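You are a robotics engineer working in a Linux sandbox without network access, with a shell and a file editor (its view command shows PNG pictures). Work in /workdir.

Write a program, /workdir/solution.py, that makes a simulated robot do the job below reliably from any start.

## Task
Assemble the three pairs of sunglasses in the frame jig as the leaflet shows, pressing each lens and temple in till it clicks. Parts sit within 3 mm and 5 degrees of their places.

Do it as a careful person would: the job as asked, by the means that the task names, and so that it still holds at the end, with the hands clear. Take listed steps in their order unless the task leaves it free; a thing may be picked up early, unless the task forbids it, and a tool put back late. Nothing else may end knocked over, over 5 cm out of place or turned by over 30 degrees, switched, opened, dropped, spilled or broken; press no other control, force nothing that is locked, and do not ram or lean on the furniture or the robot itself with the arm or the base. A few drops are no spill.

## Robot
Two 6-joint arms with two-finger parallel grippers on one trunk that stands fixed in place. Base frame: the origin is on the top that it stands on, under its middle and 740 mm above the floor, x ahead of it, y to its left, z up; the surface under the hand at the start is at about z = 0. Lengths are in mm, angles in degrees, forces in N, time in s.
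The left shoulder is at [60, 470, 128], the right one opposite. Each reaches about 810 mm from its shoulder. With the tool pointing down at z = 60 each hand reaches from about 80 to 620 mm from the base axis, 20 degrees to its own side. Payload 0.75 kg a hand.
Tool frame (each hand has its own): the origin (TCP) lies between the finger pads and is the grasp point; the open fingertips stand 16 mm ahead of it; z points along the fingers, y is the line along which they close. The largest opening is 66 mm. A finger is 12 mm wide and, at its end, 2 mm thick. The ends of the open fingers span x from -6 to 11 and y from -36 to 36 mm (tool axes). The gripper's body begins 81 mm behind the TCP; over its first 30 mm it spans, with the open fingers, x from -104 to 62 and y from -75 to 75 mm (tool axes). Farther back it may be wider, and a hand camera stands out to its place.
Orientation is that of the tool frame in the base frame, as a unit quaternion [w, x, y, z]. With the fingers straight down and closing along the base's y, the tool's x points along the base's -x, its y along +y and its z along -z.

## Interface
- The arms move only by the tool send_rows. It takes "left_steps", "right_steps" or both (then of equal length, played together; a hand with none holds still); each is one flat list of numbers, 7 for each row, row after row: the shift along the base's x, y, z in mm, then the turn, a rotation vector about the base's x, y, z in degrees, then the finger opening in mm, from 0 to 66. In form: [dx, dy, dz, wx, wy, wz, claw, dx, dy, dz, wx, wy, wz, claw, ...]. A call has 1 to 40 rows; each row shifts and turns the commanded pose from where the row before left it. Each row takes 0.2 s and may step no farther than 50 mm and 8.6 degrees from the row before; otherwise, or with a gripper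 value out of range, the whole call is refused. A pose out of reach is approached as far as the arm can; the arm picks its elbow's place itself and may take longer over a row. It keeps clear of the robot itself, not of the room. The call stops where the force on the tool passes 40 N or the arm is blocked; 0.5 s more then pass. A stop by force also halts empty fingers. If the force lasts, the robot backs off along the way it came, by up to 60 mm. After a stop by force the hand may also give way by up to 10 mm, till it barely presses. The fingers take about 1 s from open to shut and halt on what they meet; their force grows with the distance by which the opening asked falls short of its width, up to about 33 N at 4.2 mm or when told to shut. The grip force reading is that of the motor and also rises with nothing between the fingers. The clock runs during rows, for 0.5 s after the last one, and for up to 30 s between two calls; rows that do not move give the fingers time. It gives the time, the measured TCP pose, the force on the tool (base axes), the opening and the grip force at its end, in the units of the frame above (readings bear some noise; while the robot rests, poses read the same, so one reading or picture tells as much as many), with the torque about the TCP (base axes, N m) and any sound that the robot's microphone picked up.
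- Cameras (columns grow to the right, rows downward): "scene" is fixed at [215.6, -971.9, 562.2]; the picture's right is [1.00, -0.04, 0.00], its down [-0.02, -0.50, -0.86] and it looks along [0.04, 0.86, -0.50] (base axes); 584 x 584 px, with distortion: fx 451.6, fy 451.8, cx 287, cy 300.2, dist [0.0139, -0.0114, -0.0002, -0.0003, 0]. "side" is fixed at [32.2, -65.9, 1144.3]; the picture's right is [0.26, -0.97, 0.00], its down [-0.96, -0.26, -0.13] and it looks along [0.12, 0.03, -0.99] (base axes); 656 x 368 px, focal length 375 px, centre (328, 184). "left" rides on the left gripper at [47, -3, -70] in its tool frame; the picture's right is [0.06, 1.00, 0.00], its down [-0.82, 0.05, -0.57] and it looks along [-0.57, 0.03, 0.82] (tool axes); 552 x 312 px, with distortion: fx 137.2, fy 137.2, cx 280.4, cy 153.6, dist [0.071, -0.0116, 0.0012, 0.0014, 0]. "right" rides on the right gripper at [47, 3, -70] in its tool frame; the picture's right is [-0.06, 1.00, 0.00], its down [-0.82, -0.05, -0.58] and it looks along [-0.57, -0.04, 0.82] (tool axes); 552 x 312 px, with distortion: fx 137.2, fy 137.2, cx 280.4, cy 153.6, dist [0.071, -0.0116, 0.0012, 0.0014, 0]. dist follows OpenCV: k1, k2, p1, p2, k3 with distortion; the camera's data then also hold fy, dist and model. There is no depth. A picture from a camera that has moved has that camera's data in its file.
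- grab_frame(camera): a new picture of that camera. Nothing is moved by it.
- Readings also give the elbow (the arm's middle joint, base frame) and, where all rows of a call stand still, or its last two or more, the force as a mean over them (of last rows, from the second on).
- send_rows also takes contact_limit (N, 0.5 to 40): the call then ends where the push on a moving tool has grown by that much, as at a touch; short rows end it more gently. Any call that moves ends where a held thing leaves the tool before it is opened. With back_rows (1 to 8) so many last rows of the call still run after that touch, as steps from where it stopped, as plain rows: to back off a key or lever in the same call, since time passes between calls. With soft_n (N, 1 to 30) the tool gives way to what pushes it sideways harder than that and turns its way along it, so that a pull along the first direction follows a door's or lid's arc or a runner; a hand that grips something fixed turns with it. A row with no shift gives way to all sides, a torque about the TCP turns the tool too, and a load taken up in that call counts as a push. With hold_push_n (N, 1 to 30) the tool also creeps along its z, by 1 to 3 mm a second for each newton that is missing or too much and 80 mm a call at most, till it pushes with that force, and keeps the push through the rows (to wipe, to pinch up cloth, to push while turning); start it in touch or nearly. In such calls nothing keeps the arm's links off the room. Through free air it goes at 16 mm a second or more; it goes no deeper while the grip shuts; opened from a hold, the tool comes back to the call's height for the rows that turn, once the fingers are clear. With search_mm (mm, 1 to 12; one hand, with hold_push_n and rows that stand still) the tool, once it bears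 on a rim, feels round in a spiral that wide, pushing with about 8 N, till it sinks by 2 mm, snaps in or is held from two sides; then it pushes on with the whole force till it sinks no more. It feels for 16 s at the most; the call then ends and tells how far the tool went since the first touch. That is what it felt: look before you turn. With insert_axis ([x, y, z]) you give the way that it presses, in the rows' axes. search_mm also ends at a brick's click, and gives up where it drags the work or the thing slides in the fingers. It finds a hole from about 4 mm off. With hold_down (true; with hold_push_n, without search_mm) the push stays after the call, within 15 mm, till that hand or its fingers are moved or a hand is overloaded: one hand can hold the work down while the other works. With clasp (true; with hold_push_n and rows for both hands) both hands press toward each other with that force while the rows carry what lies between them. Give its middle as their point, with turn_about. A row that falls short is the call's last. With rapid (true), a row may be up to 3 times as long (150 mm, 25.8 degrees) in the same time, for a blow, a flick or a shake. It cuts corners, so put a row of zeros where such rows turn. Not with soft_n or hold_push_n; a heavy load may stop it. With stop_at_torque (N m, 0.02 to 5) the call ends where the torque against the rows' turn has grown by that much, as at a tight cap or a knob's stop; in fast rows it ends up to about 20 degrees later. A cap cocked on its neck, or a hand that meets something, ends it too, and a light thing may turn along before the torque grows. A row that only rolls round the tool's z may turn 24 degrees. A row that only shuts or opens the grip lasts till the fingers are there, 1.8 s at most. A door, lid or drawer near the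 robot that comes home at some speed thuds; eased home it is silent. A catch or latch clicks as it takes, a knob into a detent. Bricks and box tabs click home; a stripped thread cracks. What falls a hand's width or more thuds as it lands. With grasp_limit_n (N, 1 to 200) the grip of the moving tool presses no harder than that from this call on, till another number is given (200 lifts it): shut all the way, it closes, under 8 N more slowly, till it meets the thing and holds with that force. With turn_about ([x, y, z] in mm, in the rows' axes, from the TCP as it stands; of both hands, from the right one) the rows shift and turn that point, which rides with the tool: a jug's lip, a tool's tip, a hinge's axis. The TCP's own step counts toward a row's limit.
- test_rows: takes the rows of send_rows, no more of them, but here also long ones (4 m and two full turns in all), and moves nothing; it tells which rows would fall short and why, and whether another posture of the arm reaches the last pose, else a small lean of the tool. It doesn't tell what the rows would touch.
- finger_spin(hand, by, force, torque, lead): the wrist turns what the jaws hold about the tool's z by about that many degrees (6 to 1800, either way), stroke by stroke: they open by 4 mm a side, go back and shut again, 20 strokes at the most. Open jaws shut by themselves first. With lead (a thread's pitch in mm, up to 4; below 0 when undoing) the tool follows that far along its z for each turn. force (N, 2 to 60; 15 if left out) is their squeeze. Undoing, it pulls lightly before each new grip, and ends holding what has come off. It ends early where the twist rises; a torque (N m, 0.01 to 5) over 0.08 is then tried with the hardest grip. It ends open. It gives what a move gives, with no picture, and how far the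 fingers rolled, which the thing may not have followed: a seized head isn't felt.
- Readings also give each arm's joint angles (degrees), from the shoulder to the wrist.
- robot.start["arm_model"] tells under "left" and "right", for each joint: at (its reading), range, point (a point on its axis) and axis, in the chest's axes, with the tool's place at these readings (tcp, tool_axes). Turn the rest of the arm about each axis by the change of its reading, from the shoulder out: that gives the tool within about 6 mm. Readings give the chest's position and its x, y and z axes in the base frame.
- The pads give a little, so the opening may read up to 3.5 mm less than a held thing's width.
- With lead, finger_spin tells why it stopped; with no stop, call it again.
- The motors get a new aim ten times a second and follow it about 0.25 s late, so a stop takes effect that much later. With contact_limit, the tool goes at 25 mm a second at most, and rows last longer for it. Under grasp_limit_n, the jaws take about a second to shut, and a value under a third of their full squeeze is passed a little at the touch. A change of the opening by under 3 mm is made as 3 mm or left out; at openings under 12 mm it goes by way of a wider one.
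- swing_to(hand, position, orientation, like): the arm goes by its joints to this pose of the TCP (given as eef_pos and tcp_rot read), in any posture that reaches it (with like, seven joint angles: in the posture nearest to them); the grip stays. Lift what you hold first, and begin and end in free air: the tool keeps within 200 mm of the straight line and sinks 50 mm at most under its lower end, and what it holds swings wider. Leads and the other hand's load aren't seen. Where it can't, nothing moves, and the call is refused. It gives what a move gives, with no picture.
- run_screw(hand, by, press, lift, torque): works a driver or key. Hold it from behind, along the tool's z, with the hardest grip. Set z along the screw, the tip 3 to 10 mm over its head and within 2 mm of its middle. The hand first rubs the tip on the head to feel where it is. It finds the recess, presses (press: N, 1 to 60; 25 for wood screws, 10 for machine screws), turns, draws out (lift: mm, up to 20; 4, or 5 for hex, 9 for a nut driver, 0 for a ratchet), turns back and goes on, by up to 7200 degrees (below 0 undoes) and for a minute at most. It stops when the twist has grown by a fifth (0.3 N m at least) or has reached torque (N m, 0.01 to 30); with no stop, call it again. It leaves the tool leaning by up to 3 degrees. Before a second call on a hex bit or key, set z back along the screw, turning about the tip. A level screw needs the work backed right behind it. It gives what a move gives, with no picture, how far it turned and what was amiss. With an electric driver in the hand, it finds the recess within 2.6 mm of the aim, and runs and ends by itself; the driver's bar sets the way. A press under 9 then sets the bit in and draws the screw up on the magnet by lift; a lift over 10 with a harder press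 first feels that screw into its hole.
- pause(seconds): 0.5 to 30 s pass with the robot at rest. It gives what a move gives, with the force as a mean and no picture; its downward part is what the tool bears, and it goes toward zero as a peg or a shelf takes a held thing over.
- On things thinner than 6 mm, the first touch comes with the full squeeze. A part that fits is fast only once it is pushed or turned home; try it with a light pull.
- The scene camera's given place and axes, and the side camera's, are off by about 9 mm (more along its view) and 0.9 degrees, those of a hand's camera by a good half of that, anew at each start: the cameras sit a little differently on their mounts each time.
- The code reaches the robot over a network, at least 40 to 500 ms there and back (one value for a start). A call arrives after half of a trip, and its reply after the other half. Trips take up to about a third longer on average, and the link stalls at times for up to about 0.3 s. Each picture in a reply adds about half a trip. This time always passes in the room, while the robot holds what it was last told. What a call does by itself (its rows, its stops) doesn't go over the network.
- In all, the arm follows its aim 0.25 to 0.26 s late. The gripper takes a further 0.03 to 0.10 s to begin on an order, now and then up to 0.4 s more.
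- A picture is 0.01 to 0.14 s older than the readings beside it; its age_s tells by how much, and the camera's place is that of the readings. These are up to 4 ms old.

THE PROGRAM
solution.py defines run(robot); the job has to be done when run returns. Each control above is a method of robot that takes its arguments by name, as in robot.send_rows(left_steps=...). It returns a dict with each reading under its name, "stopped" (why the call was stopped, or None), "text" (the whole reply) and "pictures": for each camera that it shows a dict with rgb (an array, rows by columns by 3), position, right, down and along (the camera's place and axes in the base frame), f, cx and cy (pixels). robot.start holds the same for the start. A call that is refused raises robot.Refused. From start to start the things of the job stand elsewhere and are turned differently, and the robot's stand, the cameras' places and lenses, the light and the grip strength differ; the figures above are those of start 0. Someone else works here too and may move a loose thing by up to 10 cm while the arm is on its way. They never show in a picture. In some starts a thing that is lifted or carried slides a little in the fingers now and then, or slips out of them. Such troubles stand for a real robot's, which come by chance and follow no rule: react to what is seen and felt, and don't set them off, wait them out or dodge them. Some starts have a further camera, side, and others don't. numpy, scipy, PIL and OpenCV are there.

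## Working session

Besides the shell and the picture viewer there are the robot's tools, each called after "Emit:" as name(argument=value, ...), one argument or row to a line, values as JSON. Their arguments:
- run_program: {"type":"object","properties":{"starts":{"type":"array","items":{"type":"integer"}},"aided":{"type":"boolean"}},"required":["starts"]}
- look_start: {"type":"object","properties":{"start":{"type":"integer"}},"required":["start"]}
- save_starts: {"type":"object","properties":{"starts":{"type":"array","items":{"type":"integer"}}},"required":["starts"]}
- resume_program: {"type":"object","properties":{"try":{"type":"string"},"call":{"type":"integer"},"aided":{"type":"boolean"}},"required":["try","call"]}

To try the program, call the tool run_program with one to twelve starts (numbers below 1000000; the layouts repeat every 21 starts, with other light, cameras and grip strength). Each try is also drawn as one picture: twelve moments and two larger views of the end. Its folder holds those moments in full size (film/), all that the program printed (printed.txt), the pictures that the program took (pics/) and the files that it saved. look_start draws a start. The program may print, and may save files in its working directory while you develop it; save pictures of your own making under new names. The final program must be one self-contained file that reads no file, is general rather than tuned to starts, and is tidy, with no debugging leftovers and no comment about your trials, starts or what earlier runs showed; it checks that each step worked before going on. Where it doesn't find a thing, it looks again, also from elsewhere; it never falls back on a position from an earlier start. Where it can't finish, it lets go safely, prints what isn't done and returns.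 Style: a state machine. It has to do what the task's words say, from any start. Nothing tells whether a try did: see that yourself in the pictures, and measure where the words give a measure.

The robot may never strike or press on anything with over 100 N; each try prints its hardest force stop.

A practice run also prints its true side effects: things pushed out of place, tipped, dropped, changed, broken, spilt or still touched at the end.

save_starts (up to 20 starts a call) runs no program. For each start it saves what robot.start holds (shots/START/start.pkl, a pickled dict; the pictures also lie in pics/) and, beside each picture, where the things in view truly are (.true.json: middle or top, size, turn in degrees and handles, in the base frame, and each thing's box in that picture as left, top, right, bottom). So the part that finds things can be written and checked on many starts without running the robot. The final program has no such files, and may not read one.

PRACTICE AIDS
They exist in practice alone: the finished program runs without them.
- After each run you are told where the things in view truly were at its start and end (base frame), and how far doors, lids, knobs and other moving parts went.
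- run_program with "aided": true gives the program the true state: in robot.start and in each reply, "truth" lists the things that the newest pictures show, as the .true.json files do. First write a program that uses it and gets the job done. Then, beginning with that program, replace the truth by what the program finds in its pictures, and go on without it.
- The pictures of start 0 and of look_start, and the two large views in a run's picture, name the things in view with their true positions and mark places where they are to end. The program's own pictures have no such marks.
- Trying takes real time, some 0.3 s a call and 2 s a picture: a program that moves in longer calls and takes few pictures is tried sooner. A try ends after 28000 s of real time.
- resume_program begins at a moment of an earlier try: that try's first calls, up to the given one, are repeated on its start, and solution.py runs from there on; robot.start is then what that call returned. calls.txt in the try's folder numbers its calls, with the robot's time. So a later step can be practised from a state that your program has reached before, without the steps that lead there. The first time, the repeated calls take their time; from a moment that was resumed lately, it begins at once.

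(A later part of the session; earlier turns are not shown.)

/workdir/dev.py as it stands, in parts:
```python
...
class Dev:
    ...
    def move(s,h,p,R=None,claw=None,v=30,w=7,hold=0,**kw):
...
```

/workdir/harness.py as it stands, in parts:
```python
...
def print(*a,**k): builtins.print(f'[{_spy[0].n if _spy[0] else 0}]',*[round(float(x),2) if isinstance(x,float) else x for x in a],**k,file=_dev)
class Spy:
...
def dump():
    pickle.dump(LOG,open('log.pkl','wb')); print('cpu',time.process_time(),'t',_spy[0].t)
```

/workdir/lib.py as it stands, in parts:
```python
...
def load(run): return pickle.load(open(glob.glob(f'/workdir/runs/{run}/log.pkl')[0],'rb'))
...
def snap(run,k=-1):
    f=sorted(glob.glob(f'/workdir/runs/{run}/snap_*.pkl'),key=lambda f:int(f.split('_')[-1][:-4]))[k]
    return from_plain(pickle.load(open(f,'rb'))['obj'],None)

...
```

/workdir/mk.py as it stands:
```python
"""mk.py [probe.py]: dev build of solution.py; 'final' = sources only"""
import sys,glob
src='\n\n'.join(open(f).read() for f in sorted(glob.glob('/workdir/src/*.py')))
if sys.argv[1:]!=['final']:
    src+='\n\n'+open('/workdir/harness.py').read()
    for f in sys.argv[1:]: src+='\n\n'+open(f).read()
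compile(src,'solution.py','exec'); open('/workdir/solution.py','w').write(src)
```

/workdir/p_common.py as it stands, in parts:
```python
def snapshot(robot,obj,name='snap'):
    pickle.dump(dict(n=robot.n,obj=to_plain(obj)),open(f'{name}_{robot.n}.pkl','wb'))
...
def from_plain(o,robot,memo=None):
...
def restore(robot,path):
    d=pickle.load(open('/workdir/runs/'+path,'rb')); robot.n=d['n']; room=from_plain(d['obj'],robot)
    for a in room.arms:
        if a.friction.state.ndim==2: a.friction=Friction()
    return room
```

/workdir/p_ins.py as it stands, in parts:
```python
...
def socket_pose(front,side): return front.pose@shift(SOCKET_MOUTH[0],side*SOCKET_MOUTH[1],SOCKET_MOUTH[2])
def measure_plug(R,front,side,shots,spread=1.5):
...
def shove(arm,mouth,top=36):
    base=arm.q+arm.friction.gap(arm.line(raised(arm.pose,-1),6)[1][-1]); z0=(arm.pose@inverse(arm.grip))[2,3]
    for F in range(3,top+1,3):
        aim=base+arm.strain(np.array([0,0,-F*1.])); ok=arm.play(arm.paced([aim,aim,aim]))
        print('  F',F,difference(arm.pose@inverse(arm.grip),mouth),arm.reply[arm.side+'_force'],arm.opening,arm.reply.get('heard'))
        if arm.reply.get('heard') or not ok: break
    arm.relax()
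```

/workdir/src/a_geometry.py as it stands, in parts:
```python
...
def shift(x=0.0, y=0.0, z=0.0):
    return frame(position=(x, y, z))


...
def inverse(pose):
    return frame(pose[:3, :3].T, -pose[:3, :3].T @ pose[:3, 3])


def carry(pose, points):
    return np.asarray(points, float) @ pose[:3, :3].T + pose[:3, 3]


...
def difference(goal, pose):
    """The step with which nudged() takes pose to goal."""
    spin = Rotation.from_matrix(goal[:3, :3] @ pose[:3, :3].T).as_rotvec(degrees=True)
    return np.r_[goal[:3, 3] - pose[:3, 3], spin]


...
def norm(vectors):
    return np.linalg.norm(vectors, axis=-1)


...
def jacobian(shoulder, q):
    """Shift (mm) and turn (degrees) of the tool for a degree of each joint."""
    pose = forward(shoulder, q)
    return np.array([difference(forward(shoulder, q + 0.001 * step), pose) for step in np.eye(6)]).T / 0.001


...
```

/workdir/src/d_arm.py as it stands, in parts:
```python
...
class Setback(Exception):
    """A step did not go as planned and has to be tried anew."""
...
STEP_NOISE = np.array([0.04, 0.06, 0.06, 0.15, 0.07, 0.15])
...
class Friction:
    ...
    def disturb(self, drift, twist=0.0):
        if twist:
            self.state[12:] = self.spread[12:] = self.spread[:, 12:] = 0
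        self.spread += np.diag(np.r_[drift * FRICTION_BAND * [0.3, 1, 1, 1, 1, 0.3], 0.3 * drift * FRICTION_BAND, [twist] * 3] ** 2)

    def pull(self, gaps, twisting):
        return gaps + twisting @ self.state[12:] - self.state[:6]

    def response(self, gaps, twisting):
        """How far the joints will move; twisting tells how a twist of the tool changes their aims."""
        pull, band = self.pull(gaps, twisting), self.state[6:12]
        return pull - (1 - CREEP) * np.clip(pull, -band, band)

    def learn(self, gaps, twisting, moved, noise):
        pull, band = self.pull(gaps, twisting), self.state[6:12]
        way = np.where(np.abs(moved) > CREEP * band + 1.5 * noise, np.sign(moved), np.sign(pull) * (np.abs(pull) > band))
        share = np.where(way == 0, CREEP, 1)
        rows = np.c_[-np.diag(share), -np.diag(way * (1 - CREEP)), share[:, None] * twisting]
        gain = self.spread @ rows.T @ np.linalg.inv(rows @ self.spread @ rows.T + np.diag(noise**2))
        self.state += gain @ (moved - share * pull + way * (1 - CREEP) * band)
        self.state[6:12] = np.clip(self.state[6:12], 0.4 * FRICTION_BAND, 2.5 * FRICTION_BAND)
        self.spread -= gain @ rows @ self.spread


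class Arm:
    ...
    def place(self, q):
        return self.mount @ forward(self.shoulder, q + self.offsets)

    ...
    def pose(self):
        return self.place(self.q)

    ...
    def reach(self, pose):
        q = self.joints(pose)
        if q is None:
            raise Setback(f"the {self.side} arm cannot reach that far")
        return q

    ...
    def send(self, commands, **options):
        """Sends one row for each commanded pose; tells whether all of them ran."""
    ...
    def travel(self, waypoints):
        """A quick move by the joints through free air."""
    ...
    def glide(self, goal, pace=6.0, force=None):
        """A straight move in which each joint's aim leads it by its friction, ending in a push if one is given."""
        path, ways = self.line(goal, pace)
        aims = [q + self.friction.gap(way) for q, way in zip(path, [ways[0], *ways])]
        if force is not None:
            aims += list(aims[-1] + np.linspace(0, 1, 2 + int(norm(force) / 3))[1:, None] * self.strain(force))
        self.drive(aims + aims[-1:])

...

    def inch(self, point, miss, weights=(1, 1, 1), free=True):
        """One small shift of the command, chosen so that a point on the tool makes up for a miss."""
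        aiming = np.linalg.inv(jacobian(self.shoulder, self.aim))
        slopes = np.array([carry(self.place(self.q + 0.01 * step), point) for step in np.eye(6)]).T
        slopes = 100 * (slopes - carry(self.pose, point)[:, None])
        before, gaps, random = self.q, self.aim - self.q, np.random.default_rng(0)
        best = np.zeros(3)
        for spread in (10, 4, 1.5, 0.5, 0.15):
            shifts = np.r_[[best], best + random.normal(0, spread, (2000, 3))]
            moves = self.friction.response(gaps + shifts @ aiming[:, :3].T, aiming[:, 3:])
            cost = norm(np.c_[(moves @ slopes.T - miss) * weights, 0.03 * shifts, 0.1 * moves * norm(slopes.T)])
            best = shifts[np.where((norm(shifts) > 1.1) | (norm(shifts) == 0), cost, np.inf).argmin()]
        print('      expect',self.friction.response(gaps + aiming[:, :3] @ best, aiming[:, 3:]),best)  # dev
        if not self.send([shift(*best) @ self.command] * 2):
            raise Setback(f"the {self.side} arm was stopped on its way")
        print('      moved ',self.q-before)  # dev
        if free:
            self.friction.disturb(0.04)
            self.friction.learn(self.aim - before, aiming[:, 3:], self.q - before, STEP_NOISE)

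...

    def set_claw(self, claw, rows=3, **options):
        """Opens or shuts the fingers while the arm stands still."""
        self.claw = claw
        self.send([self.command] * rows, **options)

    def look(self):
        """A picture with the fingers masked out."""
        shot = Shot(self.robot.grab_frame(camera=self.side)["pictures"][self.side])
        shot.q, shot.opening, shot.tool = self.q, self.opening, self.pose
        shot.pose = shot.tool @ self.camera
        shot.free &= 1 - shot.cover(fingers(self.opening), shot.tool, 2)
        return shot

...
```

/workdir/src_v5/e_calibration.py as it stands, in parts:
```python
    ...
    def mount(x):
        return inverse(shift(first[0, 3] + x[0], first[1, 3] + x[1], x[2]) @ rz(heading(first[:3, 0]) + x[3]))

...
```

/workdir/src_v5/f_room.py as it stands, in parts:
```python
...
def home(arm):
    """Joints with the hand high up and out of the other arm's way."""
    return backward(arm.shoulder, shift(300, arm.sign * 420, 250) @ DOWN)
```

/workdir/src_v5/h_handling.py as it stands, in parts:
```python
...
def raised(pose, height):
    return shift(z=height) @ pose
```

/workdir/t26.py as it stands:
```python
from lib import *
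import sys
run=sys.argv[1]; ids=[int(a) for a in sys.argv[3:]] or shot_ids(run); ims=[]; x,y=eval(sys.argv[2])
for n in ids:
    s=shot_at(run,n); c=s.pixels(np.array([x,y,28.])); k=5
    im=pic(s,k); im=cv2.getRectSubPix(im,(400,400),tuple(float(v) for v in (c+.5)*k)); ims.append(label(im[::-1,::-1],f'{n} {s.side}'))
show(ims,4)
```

View /workdir/v/a.png

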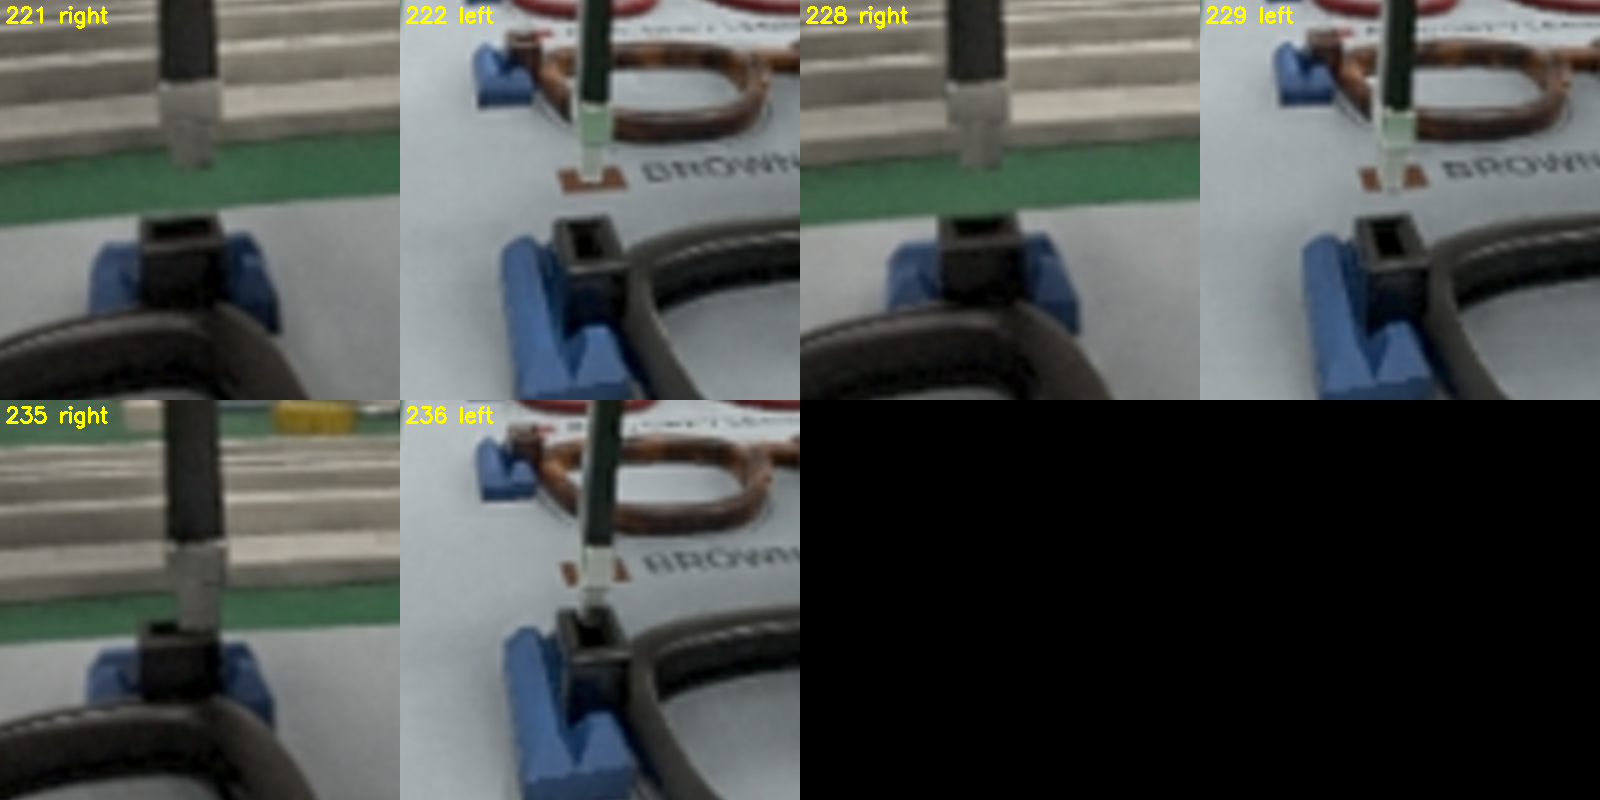

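```bash
cd /workdir && cat runs/025_start15/dev.txt | cut -c1-200 | head -48; cat > t27.py <<'E'
from lib import *
room=snap('025_start15',0); L,R=room.arms; tip=inverse(R.grip)[:3,3]
print(R.q,R.friction.state)
sl=np.array([carry(R.place(R.q+.01*e),tip)-carry(R.pose,tip) for e in np.eye(6)]).T*100; print(sl)
A=np.linalg.inv(jacobian(R.shoulder,R.q)); print(A[:,:3]@R.mount[:3,:3].T)
E
python t27.py
```

```text
[217] [ 1.55 -0.8  11.09  0.06  0.2  -0.04]
[217]       expect [ 0.38 -0.07  0.97  4.6  -0.33 -4.6 ] [-5.6  -2.56 -9.69]
[218]       moved  [ 0.35  0.    0.84  4.29 -0.45 -4.4 ]
[218] 10 [ 1.2  -0.02  9.92  0.75 -0.49 -0.52]
[218]       expect [ 0.13 -0.02 -0.05 -0.72 -0.2   0.98] [0.8  3.11 1.58]
[219]       moved  [ 0.16 -0.03  0.   -0.79 -0.29  1.14]
[219] 8 [-0.3  -0.44  8.82  0.35 -0.16 -0.64]
[219]       expect [ 0.   -0.02 -0.02  0.04  0.01 -0.24] [ 0.55 -1.04 -1.02]
[220]       moved  [ 0.02 -0.06 -0.02  0.21 -0.05 -0.29]
[220] 7 [ 0.08 -0.03  9.85  0.48 -0.34 -0.65]
[222] plug [221, 222] [0.94, 0.94] 0.97 at [ 1.78 -0.25  7.32  0.53 -0.02 -1.54] moved [ 1.7  -0.21 -2.53  0.06  0.33 -0.89]
[222]       expect [ 0.17 -0.02 -0.05 -0.69 -0.13  0.92] [-1.93  1.69  3.4 ]
[223]       moved  [ 0.24 -0.02 -0.07 -0.84 -0.18  1.06]
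[223] 6 [-0.61  0.05  6.66  0.22  0.22 -1.44]
[223]       expect [-0.07 -0.02 -0.05 -0.37  0.03  0.2 ] [ 2.33 -1.11  0.32]
[224]       moved  [ 0.02 -0.03 -0.05 -0.26 -0.05  0.14]
[224] 5 [-0.64  0.1   6.95  0.17  0.1  -1.36]
[224]       expect [-0.   -0.03  0.54  2.31  0.04 -2.55] [-3.63 -3.12 -4.7 ]
[225]       moved  [-0.02 -0.03  0.56  2.34  0.02 -2.54]
[225] 4 [ 0.21 -0.57  6.24  0.56 -0.25 -1.57]
[225]       expect [ 0.09 -0.02  0.37  1.76  0.03 -1.79] [-2.11  0.33 -4.31]
[226]       moved  [ 0.1  -0.04  0.29  1.84 -0.02 -1.8 ]
[226] 3.5 [ 0.23  0.04  6.78  0.99 -0.46 -1.75]
[226]       expect [ 0.05 -0.01  0.33  1.04  0.04 -1.18] [-0.68 -0.38 -2.88]
[227]       moved  [ 0.04 -0.03  0.25  1.26  0.13 -1.61]
[227] 3 [ 0.22  0.28  7.12  1.3  -0.86 -1.64]
[229] plug [228, 229] [0.95, 0.95] 0.97 at [ 0.05  0.22  7.06  1.3  -0.85 -1.84] moved [-0.17 -0.06 -0.06 -0.    0.01 -0.2 ]
[229]       expect [-0.15  0.64 -0.05  0.94  0.58 -1.25] [ 6.06  2.46 -9.56]
[230]       moved  [-0.25  0.37 -0.06  1.17  0.8  -1.56]
[230] 2.5 [ 1.11  1.24  6.43  1.87 -0.98 -1.5 ] [-5.3, -6.5, 4.8]
[230]       expect [ 0.25  0.22  1.18  4.83  0.05 -4.96] [ -6.87  -3.73 -10.37]
[231]       moved  [ 0.06  0.39  1.16  5.06  0.16 -5.31]
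[231] 1.5 [ 2.31 -0.61  0.48  2.33 -1.51 -2.12] [2.7, 1.8, 4.4]
[231]       expect [ 0.2   0.03  0.04 -0.02  0.03  0.17] [0. 0. 0.]
[232]       moved  [ 0.01  0.02  0.07  0.1   0.01 -0.11]
[232] 0 [ 2.1  -0.84 -0.03  2.3  -1.5  -2.12] [3.1, 1.7, 4.6]
[232]       expect [ 0.19  0.17  0.04  0.37  0.12 -0.3 ] [ 0.   -0.02 -2.58]
[233]       moved  [ 0.01  0.05  0.02  0.4   0.09 -0.49]
[233] -1.5 [ 2.22 -0.54 -0.01  2.42 -1.61 -2.08] [0.4, -3.3, 7.3]
[233]       expect [ 0.19  0.3   0.04  0.29  0.09 -0.16] [ 0.05  0.12 -1.28]
[234]       moved  [ 0.    0.05  0.03  0.44  0.1  -0.37]
[234] -3 [ 2.23 -0.22  0.02  2.57 -1.58 -2.13] [1.4, -2.0, 6.4]
[236] cpu 0.72 t 375.4
[  60.28   28.29  100.45  104.37   25.54 -121.81] [ 0.01 -1.31 -0.34  0.    0.    0.01  0.23  0.97  0.51  0.17  0.21  0.14 -0.16 -0.11 -0.11]
[[ -9.81  -0.86  -2.94   0.35  -3.44  -0.69]
 [  3.99  -1.48  -5.03   0.88   1.57   0.03]
 [  0.   -10.48  -7.08   1.17   1.77  -0.02]]
[[-0.12  0.07 -0.  ]
 [ 0.07  0.13 -0.12]
 [-0.14 -0.23 -0.03]
 [-0.24 -0.14 -0.3 ]
 [ 0.07 -0.08 -0.04]
 [ 0.19  0.21  0.33]]
```

```bash
cd /workdir && python - <<'E'
p='src/d_arm.py'; s=open(p).read()
old=s[s.index("    def inch(self"):s.index("    def set_claw")]
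new='''    def inch(self, point, miss, weights=(1, 1, 0.3), free=True):
        """One small shift of the command, chosen so that a point on the tool makes up for a miss.

        The shoulder is kept bearing on its friction, so that the tool can go on sinking evenly.
        """
        aiming = np.linalg.inv(jacobian(self.shoulder, self.aim))
        slopes = np.array([carry(self.place(self.q + 0.01 * step), point) for step in np.eye(6)]).T
        slopes = 100 * (slopes - carry(self.pose, point)[:, None])
        before, gaps, random = self.q, self.aim - self.q, np.random.default_rng(0)
        best = np.zeros(3)
        for spread in (10, 4, 1.5, 0.5, 0.15):
            shifts = np.r_[[best], best + random.normal(0, spread, (2000, 3))]
            ahead = gaps + shifts @ aiming[:, :3].T
            moves, slack = self.friction.response(ahead, aiming[:, 3:]), self.friction.slack(ahead, aiming[:, 3:])
            cost = norm(np.c_[(moves @ slopes.T - miss) * weights, 0.05 * shifts, 0.12 * moves * norm(slopes.T), 6 * slack[:, 1]])
            best = shifts[np.where(norm(shifts) > 1.1, cost, np.inf).argmin()]
        print('      expect',self.friction.response(gaps + aiming[:, :3] @ best, aiming[:, 3:]),best)  # dev
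        if not self.send([shift(*best) @ self.command] * 2):
            raise Setback(f"the {self.side} arm was stopped on its way")
        print('      moved ',self.q-before)  # dev
        if free:
            self.friction.disturb(0.04)
            self.friction.learn(self.aim - before, aiming[:, 3:], self.q - before, STEP_NOISE)

    def sink(self, point, goal, step=1.2):
        """Lowers a point on the tool to its goal's height in small steps, steering it over the goal."""
        for _ in range(25):
            miss = goal - carry(self.pose, point)
            if miss[2] > -0.5:
                break
            self.inch(point, np.maximum(miss, [-np.inf, -np.inf, min(-step, miss[2] / 3)]))
            print('   sink',carry(self.pose, point)-goal)  # dev
        return goal - carry(self.pose, point)

'''
s=s.replace(old,new)
s=s.replace('''    def learn(self, gaps''','''    def slack(self, gaps, twisting):
        """How far the aims could grow before the joints move."""
        return np.maximum(self.state[6:12] - self.pull(gaps, twisting), 0)

    def learn(self, gaps''')
open(p,'w').write(s)
E
cat > p9.py <<'E'
def run(robot):
  robot=Spy(robot)
  try:
    room=restore(robot,'018_start15/snap_216.pkl'); F={p.colour:p for p in room.parts[:3]}; L,R=room.arms; part=R.load; tip=inverse(R.grip)[:3,3]
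    L.travel([L.reach(shift(-40,60,60)@L.pose),home(L)])
    for colour,side in (('black',1),('red',1),('brown',-1),('black',-1),('red',-1),('brown',1)):
        S=socket_pose(F[colour],side); R.glide(raised(R.pose,25)); R.travel([R.reach(raised(S@R.grip,45))]); R.glide(raised(S@R.grip,21)); print(colour,side,R.friction.state,carry(R.pose,tip)-S[:3,3])
        R.sink(tip,S[:3,3]+[0,0,10])
  except Exception: print(traceback.format_exc())
  finally: dump()
E
python mk.py p_common.py p_exp.py p_ins.py p9.py
```

```text
(no output)
```

Emit:
resume_program(
  try="018_start15",
  call=216,
)

```text
start 15: the program ran to its end; ended at 442 s after 60 calls; force stops 0; side effects: sun black left temple is still touched; picture: runs/026_start15/film.png
truly, at the start (base frame, mm): black sunglass front middle [334.0, -17.0, 18.0], turned -97.0 degrees; brown sunglass front middle [332.0, 335.0, 19.0], turned 139.0 degrees; red sunglass front middle [157.0, 144.0, 10.0], turned -150.0 degrees; green left-hand lens middle [430.0, -143.0, 25.0], turned -90.0 degrees; green right-hand lens middle [430.0, -217.0, 25.0], turned -90.0 degrees; orange left-hand lens middle [278.0, -143.0, 25.0], turned -90.0 degrees; orange right-hand lens middle [278.0, -217.0, 25.0], turned -90.0 degrees; grey left-hand lens middle [354.0, -143.0, 25.0], turned -90.0 degrees; grey right-hand lens middle [354.0, -217.0, 25.0], turned -90.0 degrees; black left-hand plug-in temple middle [140.0, -217.0, 4.0], turned -158.0 degrees; black right-hand plug-in temple middle [383.0, -302.0, 38.0], turned 9.0 degrees; brown left-hand plug-in temple middle [531.0, -286.0, 4.0], turned -61.0 degrees; brown right-hand plug-in temple middle [462.0, -460.0, 3.0], turned 100.0 degrees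; red left-hand plug-in temple middle [203.0, -41.0, 4.0], turned -48.0 degrees; red right-hand plug-in temple middle [507.0, -415.0, 3.0], turned 66.0 degrees; lens rest middle [355.0, -180.0, 12.0], turned -90.0 degrees
truly, at the end (base frame, mm): black sunglass front middle [275.0, 21.0, 18.0], turned -90.0 degrees; brown sunglass front middle [355.0, 19.0, 18.0], turned -90.0 degrees; red sunglass front middle [436.0, 19.0, 18.0], turned -90.0 degrees; green left-hand lens middle [430.0, -143.0, 25.0], turned -90.0 degrees; green right-hand lens middle [430.0, -217.0, 25.0], turned -90.0 degrees; orange left-hand lens middle [278.0, -143.0, 25.0], turned -90.0 degrees; orange right-hand lens middle [278.0, -217.0, 25.0], turned -90.0 degrees; grey left-hand lens middle [354.0, -143.0, 25.0], turned -90.0 degrees; grey right-hand lens middle [354.0, -217.0, 25.0], turned -90.0 degrees; black left-hand plug-in temple middle [356.0, 83.0, 106.0], turned -93.0 degrees; black right-hand plug-in temple middle [383.0, -302.0, 38.0], turned 9.0 degrees; brown left-hand plug-in temple middle [531.0, -286.0, 4.0], turned -61.0 degrees; brown right-hand plug-in temple middle [462.0, -460.0, 3.0], turned 100.0 degrees; red left-hand plug-in temple middle [203.0, -41.0, 4.0], turned -48.0 degrees; red right-hand plug-in temple middle [507.0, -415.0, 3.0], turned 66.0 degrees; front rest middle [319.0, 251.0, 9.0], turned -88.0 degrees
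```

```bash
cd /workdir && grep -v -e expect -e 'moved  ' runs/026_start15/dev.txt | cut -c1-200
```

```text
[220] black 1 [ 0.   -1.36 -0.5   0.01  0.03  0.01  0.18  0.92  0.48  0.2   0.19  0.2   0.    0.    0.  ] [-0.89  0.36 23.41]
[221]    sink [-0.61 -0.22 11.17]
[222]    sink [-0.21  0.15  9.34]
[223]    sink [0.08 0.09 7.59]
[224]    sink [ 0.24 -0.12  4.75]
[225]    sink [-0.15 -0.51  3.1 ]
[226]    sink [ 0.35 -0.24  1.77]
[227]    sink [-0.45  0.08  1.07]
[228]    sink [-0.43  0.    0.13]
[231] red 1 [-0.04 -1.34 -0.37  0.05  0.06  0.01  0.21  1.01  0.45  0.2   0.2   0.2   0.    0.    0.  ] [ 0.58 -1.13 21.01]
[232]    sink [-0.23 -1.04  7.09]
[233]    sink [ 0.05 -0.19  5.18]
[234]    sink [ 0.   -0.28  3.44]
[235]    sink [-0.9   0.33  3.33]
[236]    sink [0.4  0.   3.26]
[237]    sink [0.5  0.1  3.06]
[238]    sink [ 0.51 -0.03  2.44]
[239]    sink [0.2  0.29 1.45]
[240]    sink [ 0.12  0.3  -0.4 ]
[243] brown -1 [-0.03 -1.18 -0.35  0.08  0.06  0.    0.22  1.02  0.45  0.19  0.19  0.19  0.    0.    0.  ] [ 1.16  0.33 22.58]
[244]    sink [0.09 0.09 9.87]
[245]    sink [0.21 0.11 8.13]
[246]    sink [0.53 0.56 6.19]
[247]    sink [1.31 0.72 5.1 ]
[248]    sink [0.73 0.09 3.75]
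[249]    sink [0.9  0.46 1.5 ]
[250]    sink [ 0.38 -0.04 -0.73]
[253] black -1 [-0.04 -1.16 -0.18  0.1   0.03 -0.01  0.2   1.04  0.53  0.2   0.18  0.21  0.    0.    0.  ] [-0.39 -1.   20.43]
[254]    sink [-0.57 -0.79  7.86]
[255]    sink [-1.19 -0.04  3.84]
[256]    sink [-0.67 -0.16  2.1 ]
[257]    sink [-0.11  0.31  2.02]
[258]    sink [0.03 0.14 0.08]
[261] red -1 [-0.06 -1.13 -0.3   0.07  0.01 -0.02  0.19  1.05  0.55  0.21  0.18  0.21  0.    0.    0.  ] [-0.06 -1.15 19.59]
[262]    sink [-1.11 -0.32  6.53]
[263]    sink [-0.38 -0.69  3.71]
[264]    sink [-0.3  -0.2   1.78]
[265]    sink [-0.93  0.01  0.54]
[266]    sink [0.19 0.15 0.91]
[267]    sink [ 0.14 -0.01  1.02]
[268]    sink [0.34 0.08 0.82]
[269]    sink [ 0.29  0.25 -0.4 ]
[272] brown 1 [-0.06 -1.12 -0.46  0.1   0.   -0.04  0.17  1.05  0.51  0.2   0.21  0.2   0.    0.    0.  ] [ 1.89 -0.63 19.26]
[273]    sink [ 0.59 -0.88  4.96]
[274]    sink [-0.26  0.03  2.54]
[275]    sink [-0.06  0.54  1.22]
[276]    sink [-0.16  0.28 -0.21]
[276] cpu 0.92 t 441.9
```

```bash
cd /workdir && cat > p9.py <<'E'
def run(robot):
  robot=Spy(robot)
  try:
    room=restore(robot,'018_start15/snap_216.pkl'); F={p.colour:p for p in room.parts[:3]}; L,R=room.arms; part=R.load; front=F['black']
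    S=socket_pose(front,1); where=lambda:difference(R.pose@inverse(R.grip),S)
    for off in ((0,0),(0,.6),(0,-.6),(.8,0),(-.8,0),(0,1.1),(0,-1.1),(0,0)):
        print('OFF',off)
        R.glide(raised(S@R.grip,28)); R.glide(raised(S@R.grip,11)); tip=inverse(R.grip)[:3,3]; R.sink(tip,S[:3,3]+[*off,6])
        measure_plug(R,front,1,[R.look(),L.look()]); tip=inverse(R.grip)[:3,3]; R.sink(tip,S[:3,3]+[*off,1.2])
        for k in range(4):
            m=S[:3,3]+[*off,0]-carry(R.pose,tip); m[2]=-1.5
            if where()[2]<.3: m[:2]=0
            R.inch(tip,m,(1,1,.6),False); print('  in',where(),R.reply['right_force'])
            if where()[2]<-2: break
        R.look(); L.look(); snapshot(robot,room); R.glide(raised(R.pose,8),3)
  except Exception: print(traceback.format_exc())
  finally: dump()
E
python mk.py p_common.py p_exp.py p_ins.py p9.py
```

```text
(no output)
```

Emit:
resume_program(
  try="018_start15",
  call=216,
)

```text
start 15: the program ran to its end; ended at 515 s after 155 calls; force stops 0; side effects: sun black left temple is still touched; picture: runs/027_start15/film.png
truly, at the start (base frame, mm): black sunglass front middle [334.0, -17.0, 18.0], turned -97.0 degrees; brown sunglass front middle [332.0, 335.0, 19.0], turned 139.0 degrees; red sunglass front middle [157.0, 144.0, 10.0], turned -150.0 degrees; green left-hand lens middle [430.0, -143.0, 25.0], turned -90.0 degrees; green right-hand lens middle [430.0, -217.0, 25.0], turned -90.0 degrees; orange left-hand lens middle [278.0, -143.0, 25.0], turned -90.0 degrees; orange right-hand lens middle [278.0, -217.0, 25.0], turned -90.0 degrees; grey left-hand lens middle [354.0, -143.0, 25.0], turned -90.0 degrees; grey right-hand lens middle [354.0, -217.0, 25.0],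 turned -90.0 degrees; black left-hand plug-in temple middle [140.0, -217.0, 4.0], turned -158.0 degrees; black right-hand plug-in temple middle [383.0, -302.0, 38.0], turned 9.0 degrees; brown left-hand plug-in temple middle [531.0, -286.0, 4.0], turned -61.0 degrees; brown right-hand plug-in temple middle [462.0, -460.0, 3.0], turned 100.0 degrees; red left-hand plug-in temple middle [203.0, -41.0, 4.0], turned -48.0 degrees; red right-hand plug-in temple middle [507.0, -415.0, 3.0], turned 66.0 degrees; lens rest middle [355.0, -180.0, 12.0], turned -90.0 degrees
truly, at the end (base frame, mm): black sunglass front middle [276.0, 21.0, 18.0], turned -90.0 degrees; brown sunglass front middle [355.0, 19.0, 18.0], turned -90.0 degrees; red sunglass front middle [436.0, 19.0, 18.0], turned -90.0 degrees; green left-hand lens middle [430.0, -143.0, 25.0], turned -90.0 degrees; green right-hand lens middle [430.0, -217.0, 25.0], turned -90.0 degrees; orange left-hand lens middle [278.0, -143.0, 25.0], turned -90.0 degrees; orange right-hand lens middle [278.0, -217.0, 25.0], turned -90.0 degrees; grey left-hand lens middle [354.0, -143.0, 25.0], turned -90.0 degrees; grey right-hand lens middle [354.0, -217.0, 25.0], turned -90.0 degrees; black left-hand plug-in temple middle [272.0, 84.0, 103.0], turned -91.0 degrees; black right-hand plug-in temple middle [383.0, -302.0, 38.0], turned 9.0 degrees; brown left-hand plug-in temple middle [531.0, -286.0, 4.0], turned -61.0 degrees; brown right-hand plug-in temple middle [462.0, -460.0, 3.0], turned 100.0 degrees; red left-hand plug-in temple middle [203.0, -41.0, 4.0], turned -48.0 degrees; red right-hand plug-in temple middle [507.0, -415.0, 3.0], turned 66.0 degrees; front rest middle [319.0, 251.0, 9.0], turned -88.0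 degrees
```

```bash
cd /workdir && grep -v -e expect -e 'moved  ' runs/027_start15/dev.txt | cut -c1-200 | awk '/sink/{l=$0;next}{if(l)print l;l="";print}'
```

```text
[216] OFF (0, 0)
[224]    sink [-0.16 -0.63 -1.4 ]
[226] plug [225, 226] [0.95, 0.94] 0.96 at [ 1.9  -0.94  2.53 -0.03  0.4  -0.59] moved [ 2.06 -0.31 -2.07  0.13  0.48 -0.66]
[228]    sink [ 2.12 -0.84  0.29]
[229]   in [ 2.19 -0.63  0.66 -0.04  0.4  -0.87] [1.8, -3.0, 4.2]
[230]   in [ 2.19 -0.61  0.66 -0.03  0.4  -0.86] [1.0, -5.7, 5.0]
[231]   in [ 2.19 -0.55  0.66 -0.08  0.36 -0.75] [-1.0, -8.4, 4.2]
[232]   in [ 2.1  -0.52  0.63 -0.32  0.55 -0.86] [-2.1, -9.7, 3.4]
[235] OFF (0, 0.6)
[243]    sink [-0.37 -0.18 -0.05]
[245] plug [244, 245] [0.95, 0.94] 0.97 at [-0.53  0.44  5.19 -0.55  0.14 -1.03] moved [-0.16  0.02 -0.76 -0.11  0.04 -0.93]
[255]    sink [1.1  1.13 0.15]
[256]   in [ 1.9   1.52 -0.06 -0.62  0.05 -1.02] [-5.9, -8.3, 3.5]
[257]   in [ 2.12  2.06 -0.03 -0.46  0.17 -1.03] [-4.9, -8.5, 5.8]
[258]   in [ 1.99  2.2  -0.21 -0.44  0.19 -0.97] [-5.3, -9.5, 6.3]
[259]   in [ 2.27  2.57 -0.22 -0.34  0.27 -1.11] [-4.8, -9.3, 5.8]
[262] OFF (0, -0.6)
[266] plug [265, 266] [0.96, 0.94] 0.97 at [-1.65 -4.17  5.78 -1.55 -0.08 -0.39] moved [-0.07 -0.43  0.08 -0.64 -0.44 -0.53]
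[269]    sink [ 0.42 -0.33  0.08]
[270]   in [ 0.9  -1.    0.06 -0.96 -0.26 -0.73] [1.8, 0.4, 4.0]
[271]   in [ 0.83 -0.84 -0.57 -0.98 -0.28 -0.78] [0.8, -0.5, 4.2]
[272]   in [ 0.81 -0.94 -0.87 -0.99 -0.26 -0.75] [-1.1, -0.4, 2.8]
[273]   in [ 0.66 -0.94 -0.99 -0.99 -0.17 -0.82] [0.3, -0.8, 5.2]
[276] OFF (0.8, 0)
[282]    sink [-0.6  -0.33 -0.35]
[284] plug [283, 284] [0.97, 0.93] 0.97 at [ 0.16 -0.19  5.37 -0.17  0.02  0.78] moved [-0.04  0.14 -0.28 -0.22 -0.01  0.58]
[285]    sink [-0.43 -0.69  0.46]
[286]   in [ 1.1   0.06  1.37 -0.71  0.37  0.79] [-2.2, -5.6, 2.7]
[287]   in [ 0.98  0.28  0.35 -0.79  0.36  0.86] [-4.1, -7.2, 2.6]
[288]   in [ 1.19  0.25 -0.97 -0.85  0.34  0.94] [-3.5, -5.6, 2.6]
[289]   in [ 1.34  0.72 -1.16 -0.75  0.3   0.94] [-4.8, -7.6, 4.4]
[292] OFF (-0.8, 0)
[299]    sink [ 0.1   0.26 -1.29]
[301] plug [300, 301] [0.94, 0.94] 0.97 at [-0.77  0.15  5.05 -0.67  0.45  0.04] moved [-0.07 -0.11  0.34 -0.05  0.19 -0.23]
[308]    sink [ 1.6  -0.6  -0.62]
[309]   in [ 0.71 -0.63  0.09  0.04 -0.03 -0.47] [1.6, 1.9, 3.1]
[310]   in [ 0.48 -1.14 -1.36 -0.06 -0.11 -0.42] [1.9, 1.1, 3.6]
[311]   in [ 0.4  -1.13 -1.55  0.05 -0.11 -0.41] [1.8, 1.3, 5.3]
[312]   in [ 0.24 -1.15 -2.35  0.04 -0.03 -0.42] [1.9, 3.3, 3.3]
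[315] OFF (0, 1.1)
[319]    sink [ 0.37 -0.55  0.19]
[321] plug [320, 321] [0.95, 0.93] 0.97 at [ 0.59  1.51  6.63 -0.76  0.23  0.6 ] moved [ 0.22  0.96  0.43  0.18 -0.03  0.37]
[326]    sink [ 0.26 -0.02  0.39]
[327]   in [ 0.33  1.16  1.29 -0.4   0.48  0.55] [-2.5, -5.7, 2.4]
[328]   in [ 0.41  1.46  1.39 -0.42  0.49  0.57] [-4.8, -9.3, 2.9]
[329]   in [ 0.47  1.52  1.19 -0.47  0.49  0.62] [-4.5, -7.8, 2.4]
[330]   in [ 0.49  1.64  1.18 -0.48  0.48  0.66] [-4.8, -8.0, 1.4]
[333] OFF (0, -1.1)
[338]    sink [-0.27  0.15 -0.66]
[340] plug [339, 340] [0.94, 0.93] 0.97 at [-0.18 -1.37  4.98 -0.61  0.85 -0.46] moved [ 0.1  -0.42 -0.36 -0.02  0.2  -0.48]
[344]    sink [1.19 0.66 0.08]
[345]   in [ 0.41 -1.47 -0.61 -0.58  0.75 -0.43] [-4.0, -8.7, 2.1]
[346]   in [ 0.72 -1.18 -1.52 -0.56  0.76 -0.48] [-4.5, -7.3, 3.9]
[347]   in [ 0.82 -0.97 -1.72 -0.56  0.76 -0.47] [-4.2, -7.2, 3.7]
[348]   in [ 1.13  0.15 -1.7  -0.52  0.75 -0.46] [-4.6, -9.9, 3.2]
[351] OFF (0, 0)
[355]    sink [ 0.55 -0.14 -0.18]
[357] plug [356, 357] [0.96, 0.93] 0.97 at [-0.14 -1.    5.74 -0.91  0.6  -0.09] moved [-0.69 -0.87 -0.09 -0.11  0.21 -0.18]
[364]    sink [0.25 0.19 0.07]
[365]   in [ 0.55  0.49  0.87 -0.86  0.51 -0.14] [-3.1, -6.1, 2.7]
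[366]   in [ 0.93  0.7  -0.27 -0.94  0.54 -0.2 ] [-4.6, -6.5, 2.6]
[367]   in [ 1.03  0.87 -0.67 -0.96  0.54 -0.2 ] [-3.7, -6.9, 3.6]
[368]   in [ 1.15  1.3  -0.53 -0.83  0.53 -0.13] [-5.2, -7.2, 3.9]
[371] cpu 2.57 t 515.1
```

```bash
cd /workdir && python t26.py 027_start15 '(-69,66)' 233 234 260 261 274 275 290 291 313 314 331 332 349 350 369 370; sed -n '/OFF (0, 0.6)/,/OFF (0, -0.6)/p' runs/027_start15/dev.txt | cut -c1-150
```

```text
[235] OFF (0, 0.6)
[237]       expect [ 0.08  0.11 -0.01 -0.15 -0.03  0.89] [-2.31  4.26  1.24]
[238]       moved  [ 0.34  0.28 -0.03 -0.15 -0.21  0.54]
[238]    sink [-1.71  0.7   1.51]
[238]       expect [-0.17  0.1   0.03  0.19  0.03 -0.37] [ 2.85 -2.42 -2.03]
[239]       moved  [-0.11 -0.05  0.06  0.02 -0.05 -0.18]
[239]    sink [-0.45 -0.02  1.59]
[239]       expect [-0.03  0.13  0.04  0.49  0.02 -0.51] [-0.49 -0.07 -1.  ]
[240]       moved  [-0.04  0.03  0.01  0.48  0.06 -0.59]
[240]    sink [0.09 0.31 1.92]
[240]       expect [-0.02  0.08  0.01 -0.1  -0.    0.23] [0.03 1.02 0.93]
[241]       moved  [ 0.01  0.01  0.03 -0.38 -0.05  0.4 ]
[241]    sink [-0.2  -0.25  1.08]
[241]       expect [-0.    0.12  0.02  0.49 -0.   -0.38] [-0.88 -0.04 -1.37]
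[242]       moved  [-0.01  0.14 -0.06  0.43 -0.01 -0.29]
[242]    sink [0.28 0.2  0.58]
[242]       expect [ 0.01  0.03 -0.01 -0.24 -0.02  0.29] [0.18 1.21 1.19]
[243]       moved  [ 0.01  0.01  0.03 -0.33  0.05  0.38]
[243]    sink [-0.37 -0.18 -0.05]
[245] plug [244, 245] [0.95, 0.94] 0.97 at [-0.53  0.44  5.19 -0.55  0.14 -1.03] moved [-0.16  0.02 -0.76 -0.11  0.04 -0.93]
[245]       expect [-0.02  0.14  0.01  0.46  0.01 -0.62] [ 0.74 -1.29 -2.15]
[246]       moved  [ 0.    0.13 -0.02  0.54  0.   -0.77]
[246]    sink [0.01 0.31 3.5 ]
[246]       expect [-0.03  0.08 -0.01 -0.19  0.01  0.24] [0.71 0.65 0.53]
[247]       moved  [-0.04  0.05 -0.01 -0.14  0.03  0.31]
[247]    sink [0.04 0.05 2.98]
[247]       expect [ 0.    0.1  -0.02 -0.   -0.02  0.  ] [-0.83  0.75 -0.42]
[248]       moved  [-0.02  0.04 -0.02 -0.    0.01 -0.01]
[248]    sink [0.24 0.05 2.77]
[248]       expect [ 0.02  0.1  -0.04 -0.14 -0.03  0.21] [-0.17  0.99  0.48]
[249]       moved  [ 0.01  0.04 -0.04  0.01 -0.01  0.  ]
[249]    sink [0.24 0.24 2.68]
[249]       expect [-0.    0.09 -0.04 -0.36 -0.01  0.35] [ 1.09 -0.16  0.09]
[250]       moved  [-0.01  0.02 -0.03 -0.1   0.01  0.1 ]
[250]    sink [0.33 0.23 2.58]
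[250]       expect [ 0.02  0.15 -0.03  0.04 -0.03 -0.03] [-1.1   0.34 -1.35]
[251]       moved  [ 0.01  0.04 -0.03  0.12 -0.03  0.02]
[251]    sink [0.38 0.44 2.47]
[251]       expect [-0.01  0.03 -0.05 -0.39 -0.    0.25] [ 1.39 -0.18  1.24]
[252]       moved  [-0.02  0.1  -0.13 -0.12  0.07  0.05]
[252]    sink [0.57 0.84 2.29]
[252]       expect [ 0.01  0.2  -0.04  0.03 -0.02 -0.04] [-0.39  0.73 -2.1 ]
[253]       moved  [ 0.    0.15 -0.12  0.17 -0.03 -0.01]
[253]    sink [0.92 1.37 1.78]
[253]       expect [ 0.1   0.03  0.85  3.05 -0.03 -3.44] [-4.16 -3.19 -6.1 ]
[254]       moved  [ 0.02  0.11  0.45  3.16 -0.05 -3.15]
[254]    sink [2.24 2.02 1.31]
[254]       expect [ 0.03  0.03 -0.06 -2.01 -0.02  1.77] [2.87 2.89 4.08]
[255]       moved  [-0.01  0.02 -0.21 -2.    0.03  1.9 ]
[255]    sink [1.1  1.13 0.15]
[255]       expect [-0.04  0.03 -0.06 -0.73  0.04  0.41] [ 2.87 -1.27  0.91]
[256]       moved  [-0.12  0.22 -0.28 -0.93  0.12  0.57]
[256]   in [ 1.9   1.52 -0.06 -0.62  0.05 -1.02] [-5.9, -8.3, 3.5]
[256]       expect [-0.03  0.19 -0.06  0.25  0.03 -0.23] [ 0.87  1.   -2.52]
[257]       moved  [-0.05  0.11 -0.08  0.29  0.15 -0.19]
[257]   in [ 2.12  2.06 -0.03 -0.46  0.17 -1.03] [-4.9, -8.5, 5.8]
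[257]       expect [ 0.    0.18 -0.06  0.09 -0.02 -0.09] [-0.7   0.79 -0.36]
[258]       moved  [-0.01  0.05 -0.03  0.    0.08 -0.03]
[258]   in [ 1.99  2.2  -0.21 -0.44  0.19 -0.97] [-5.3, -9.5, 6.3]
[258]       expect [ 0.03  0.19 -0.06  0.26 -0.09 -0.16] [-0.83  0.66 -0.37]
[259]       moved  [ 0.    0.06 -0.02  0.36 -0.03 -0.19]
[259]   in [ 2.27  2.57 -0.22 -0.34  0.27 -1.11] [-4.8, -9.3, 5.8]
[262] OFF (0, -0.6)
```

View /workdir/v/a.png

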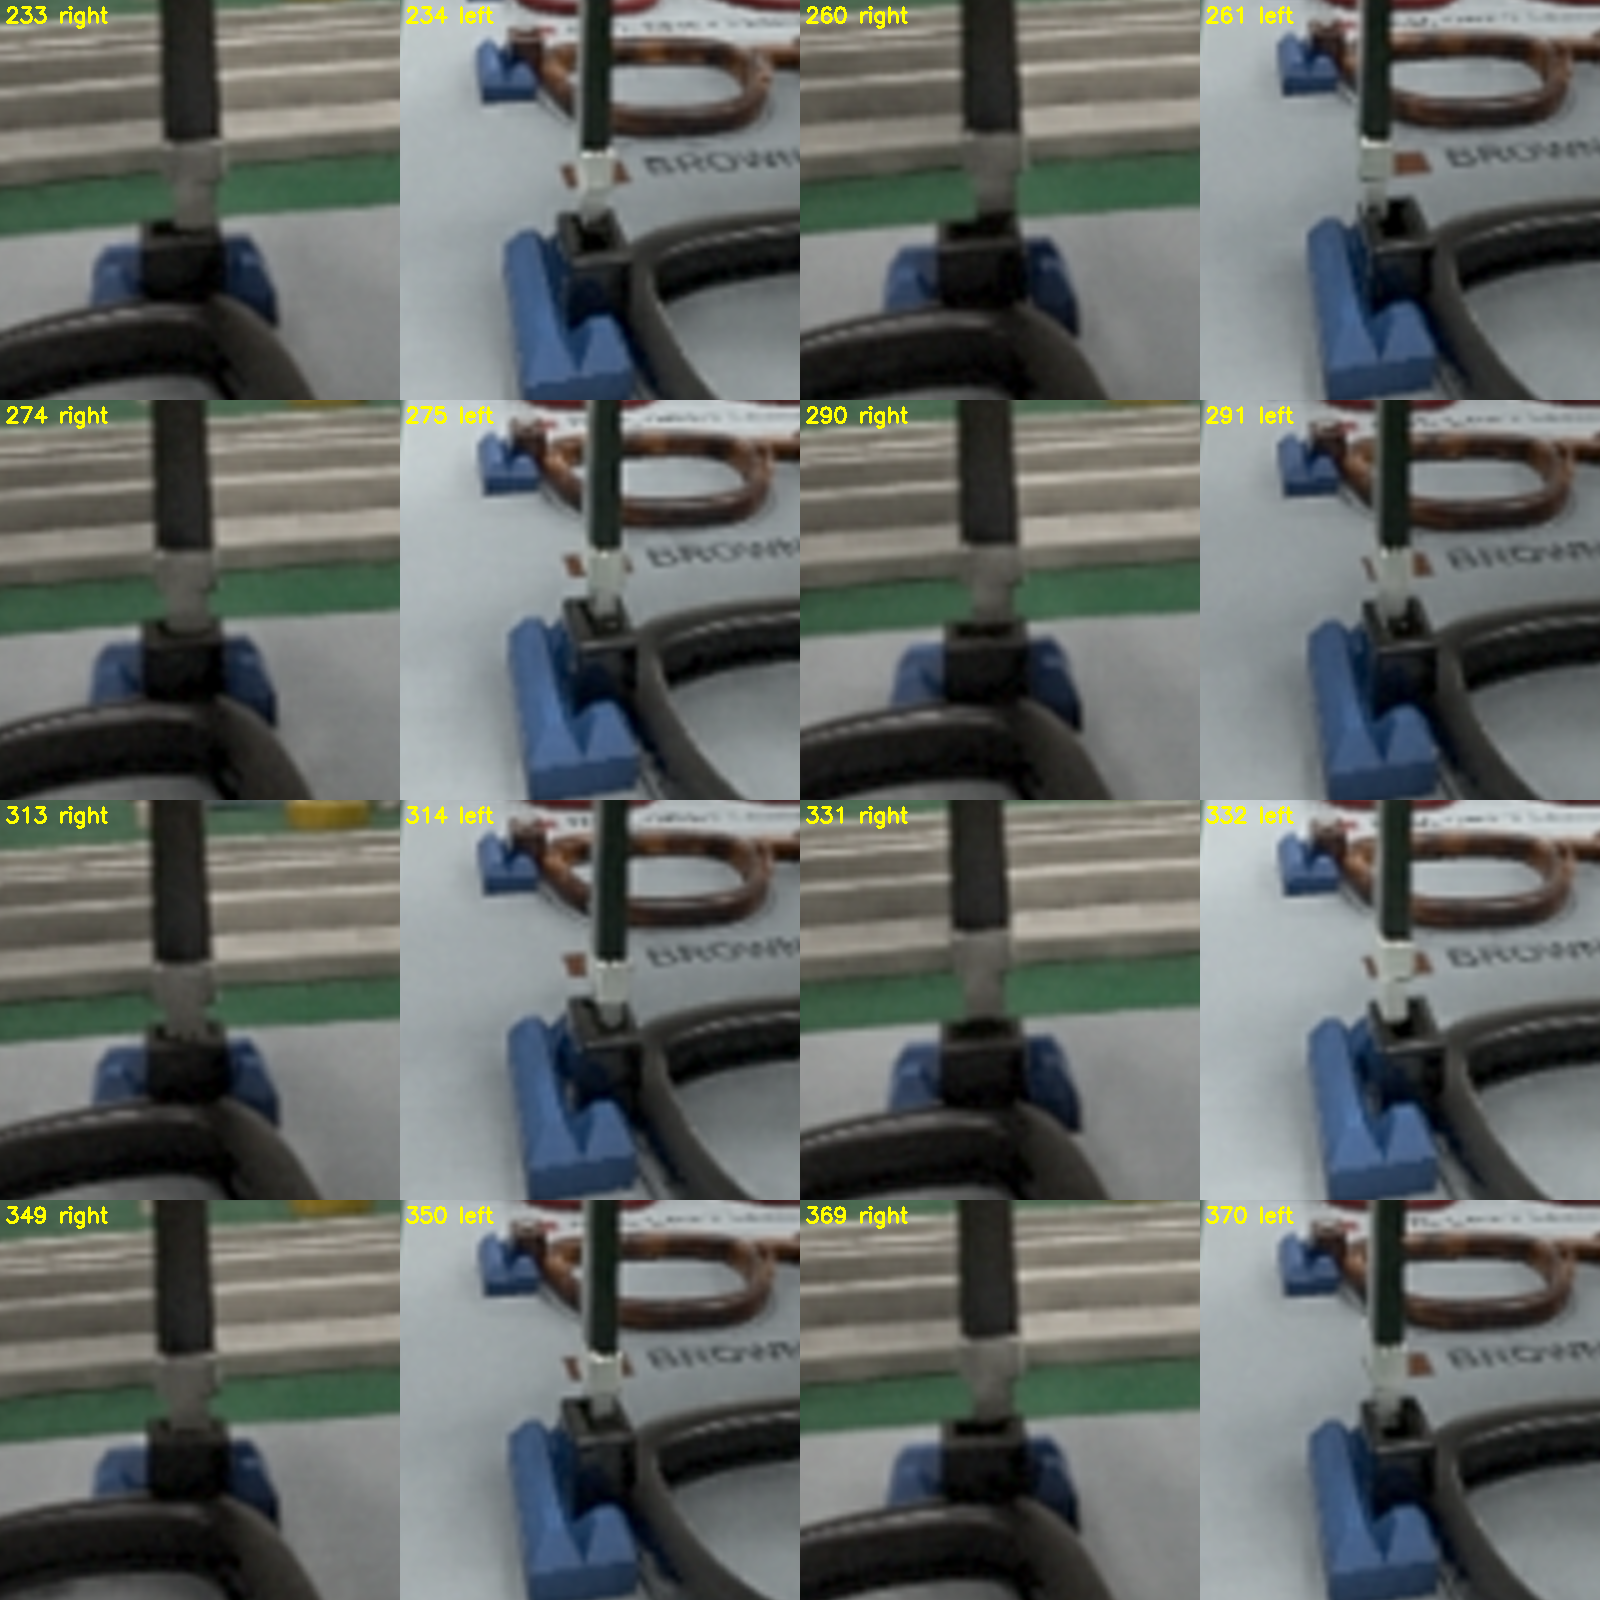

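```bash
cd /workdir && cat > p9.py <<'E'
import glob
def find_snap(robot,run):
    for f in glob.glob(f'/workdir/runs/{run}/snap_*.pkl'):
        room=from_plain(pickle.load(open(f,'rb'))['obj'],None)
        t=max(a.reply['t'] for a in room.arms)
        if 0<=robot.start['t']-t<3: return f'{run}/'+f.split('/')[-1]
def run(robot):
  robot=Spy(robot)
  try:
    f=find_snap(robot,'027_start15'); print(f)
    room=restore(robot,f); F={p.colour:p for p in room.parts[:3]}; L,R=room.arms; part=R.load; front=F['black']
    S=socket_pose(front,1); shove(R,S,45); R.look(); L.look(); snapshot(robot,room)
    R.set_claw(20,4); R.look(); L.look()
  except Exception: print(traceback.format_exc())
  finally: dump()
E
python mk.py p_common.py p_exp.py p_ins.py p9.py; grep -E '^(314|291) ' runs/027_start15/calls.txt
```

```text
291 433.4 s grab_frame
314 456.8 s grab_frame
```

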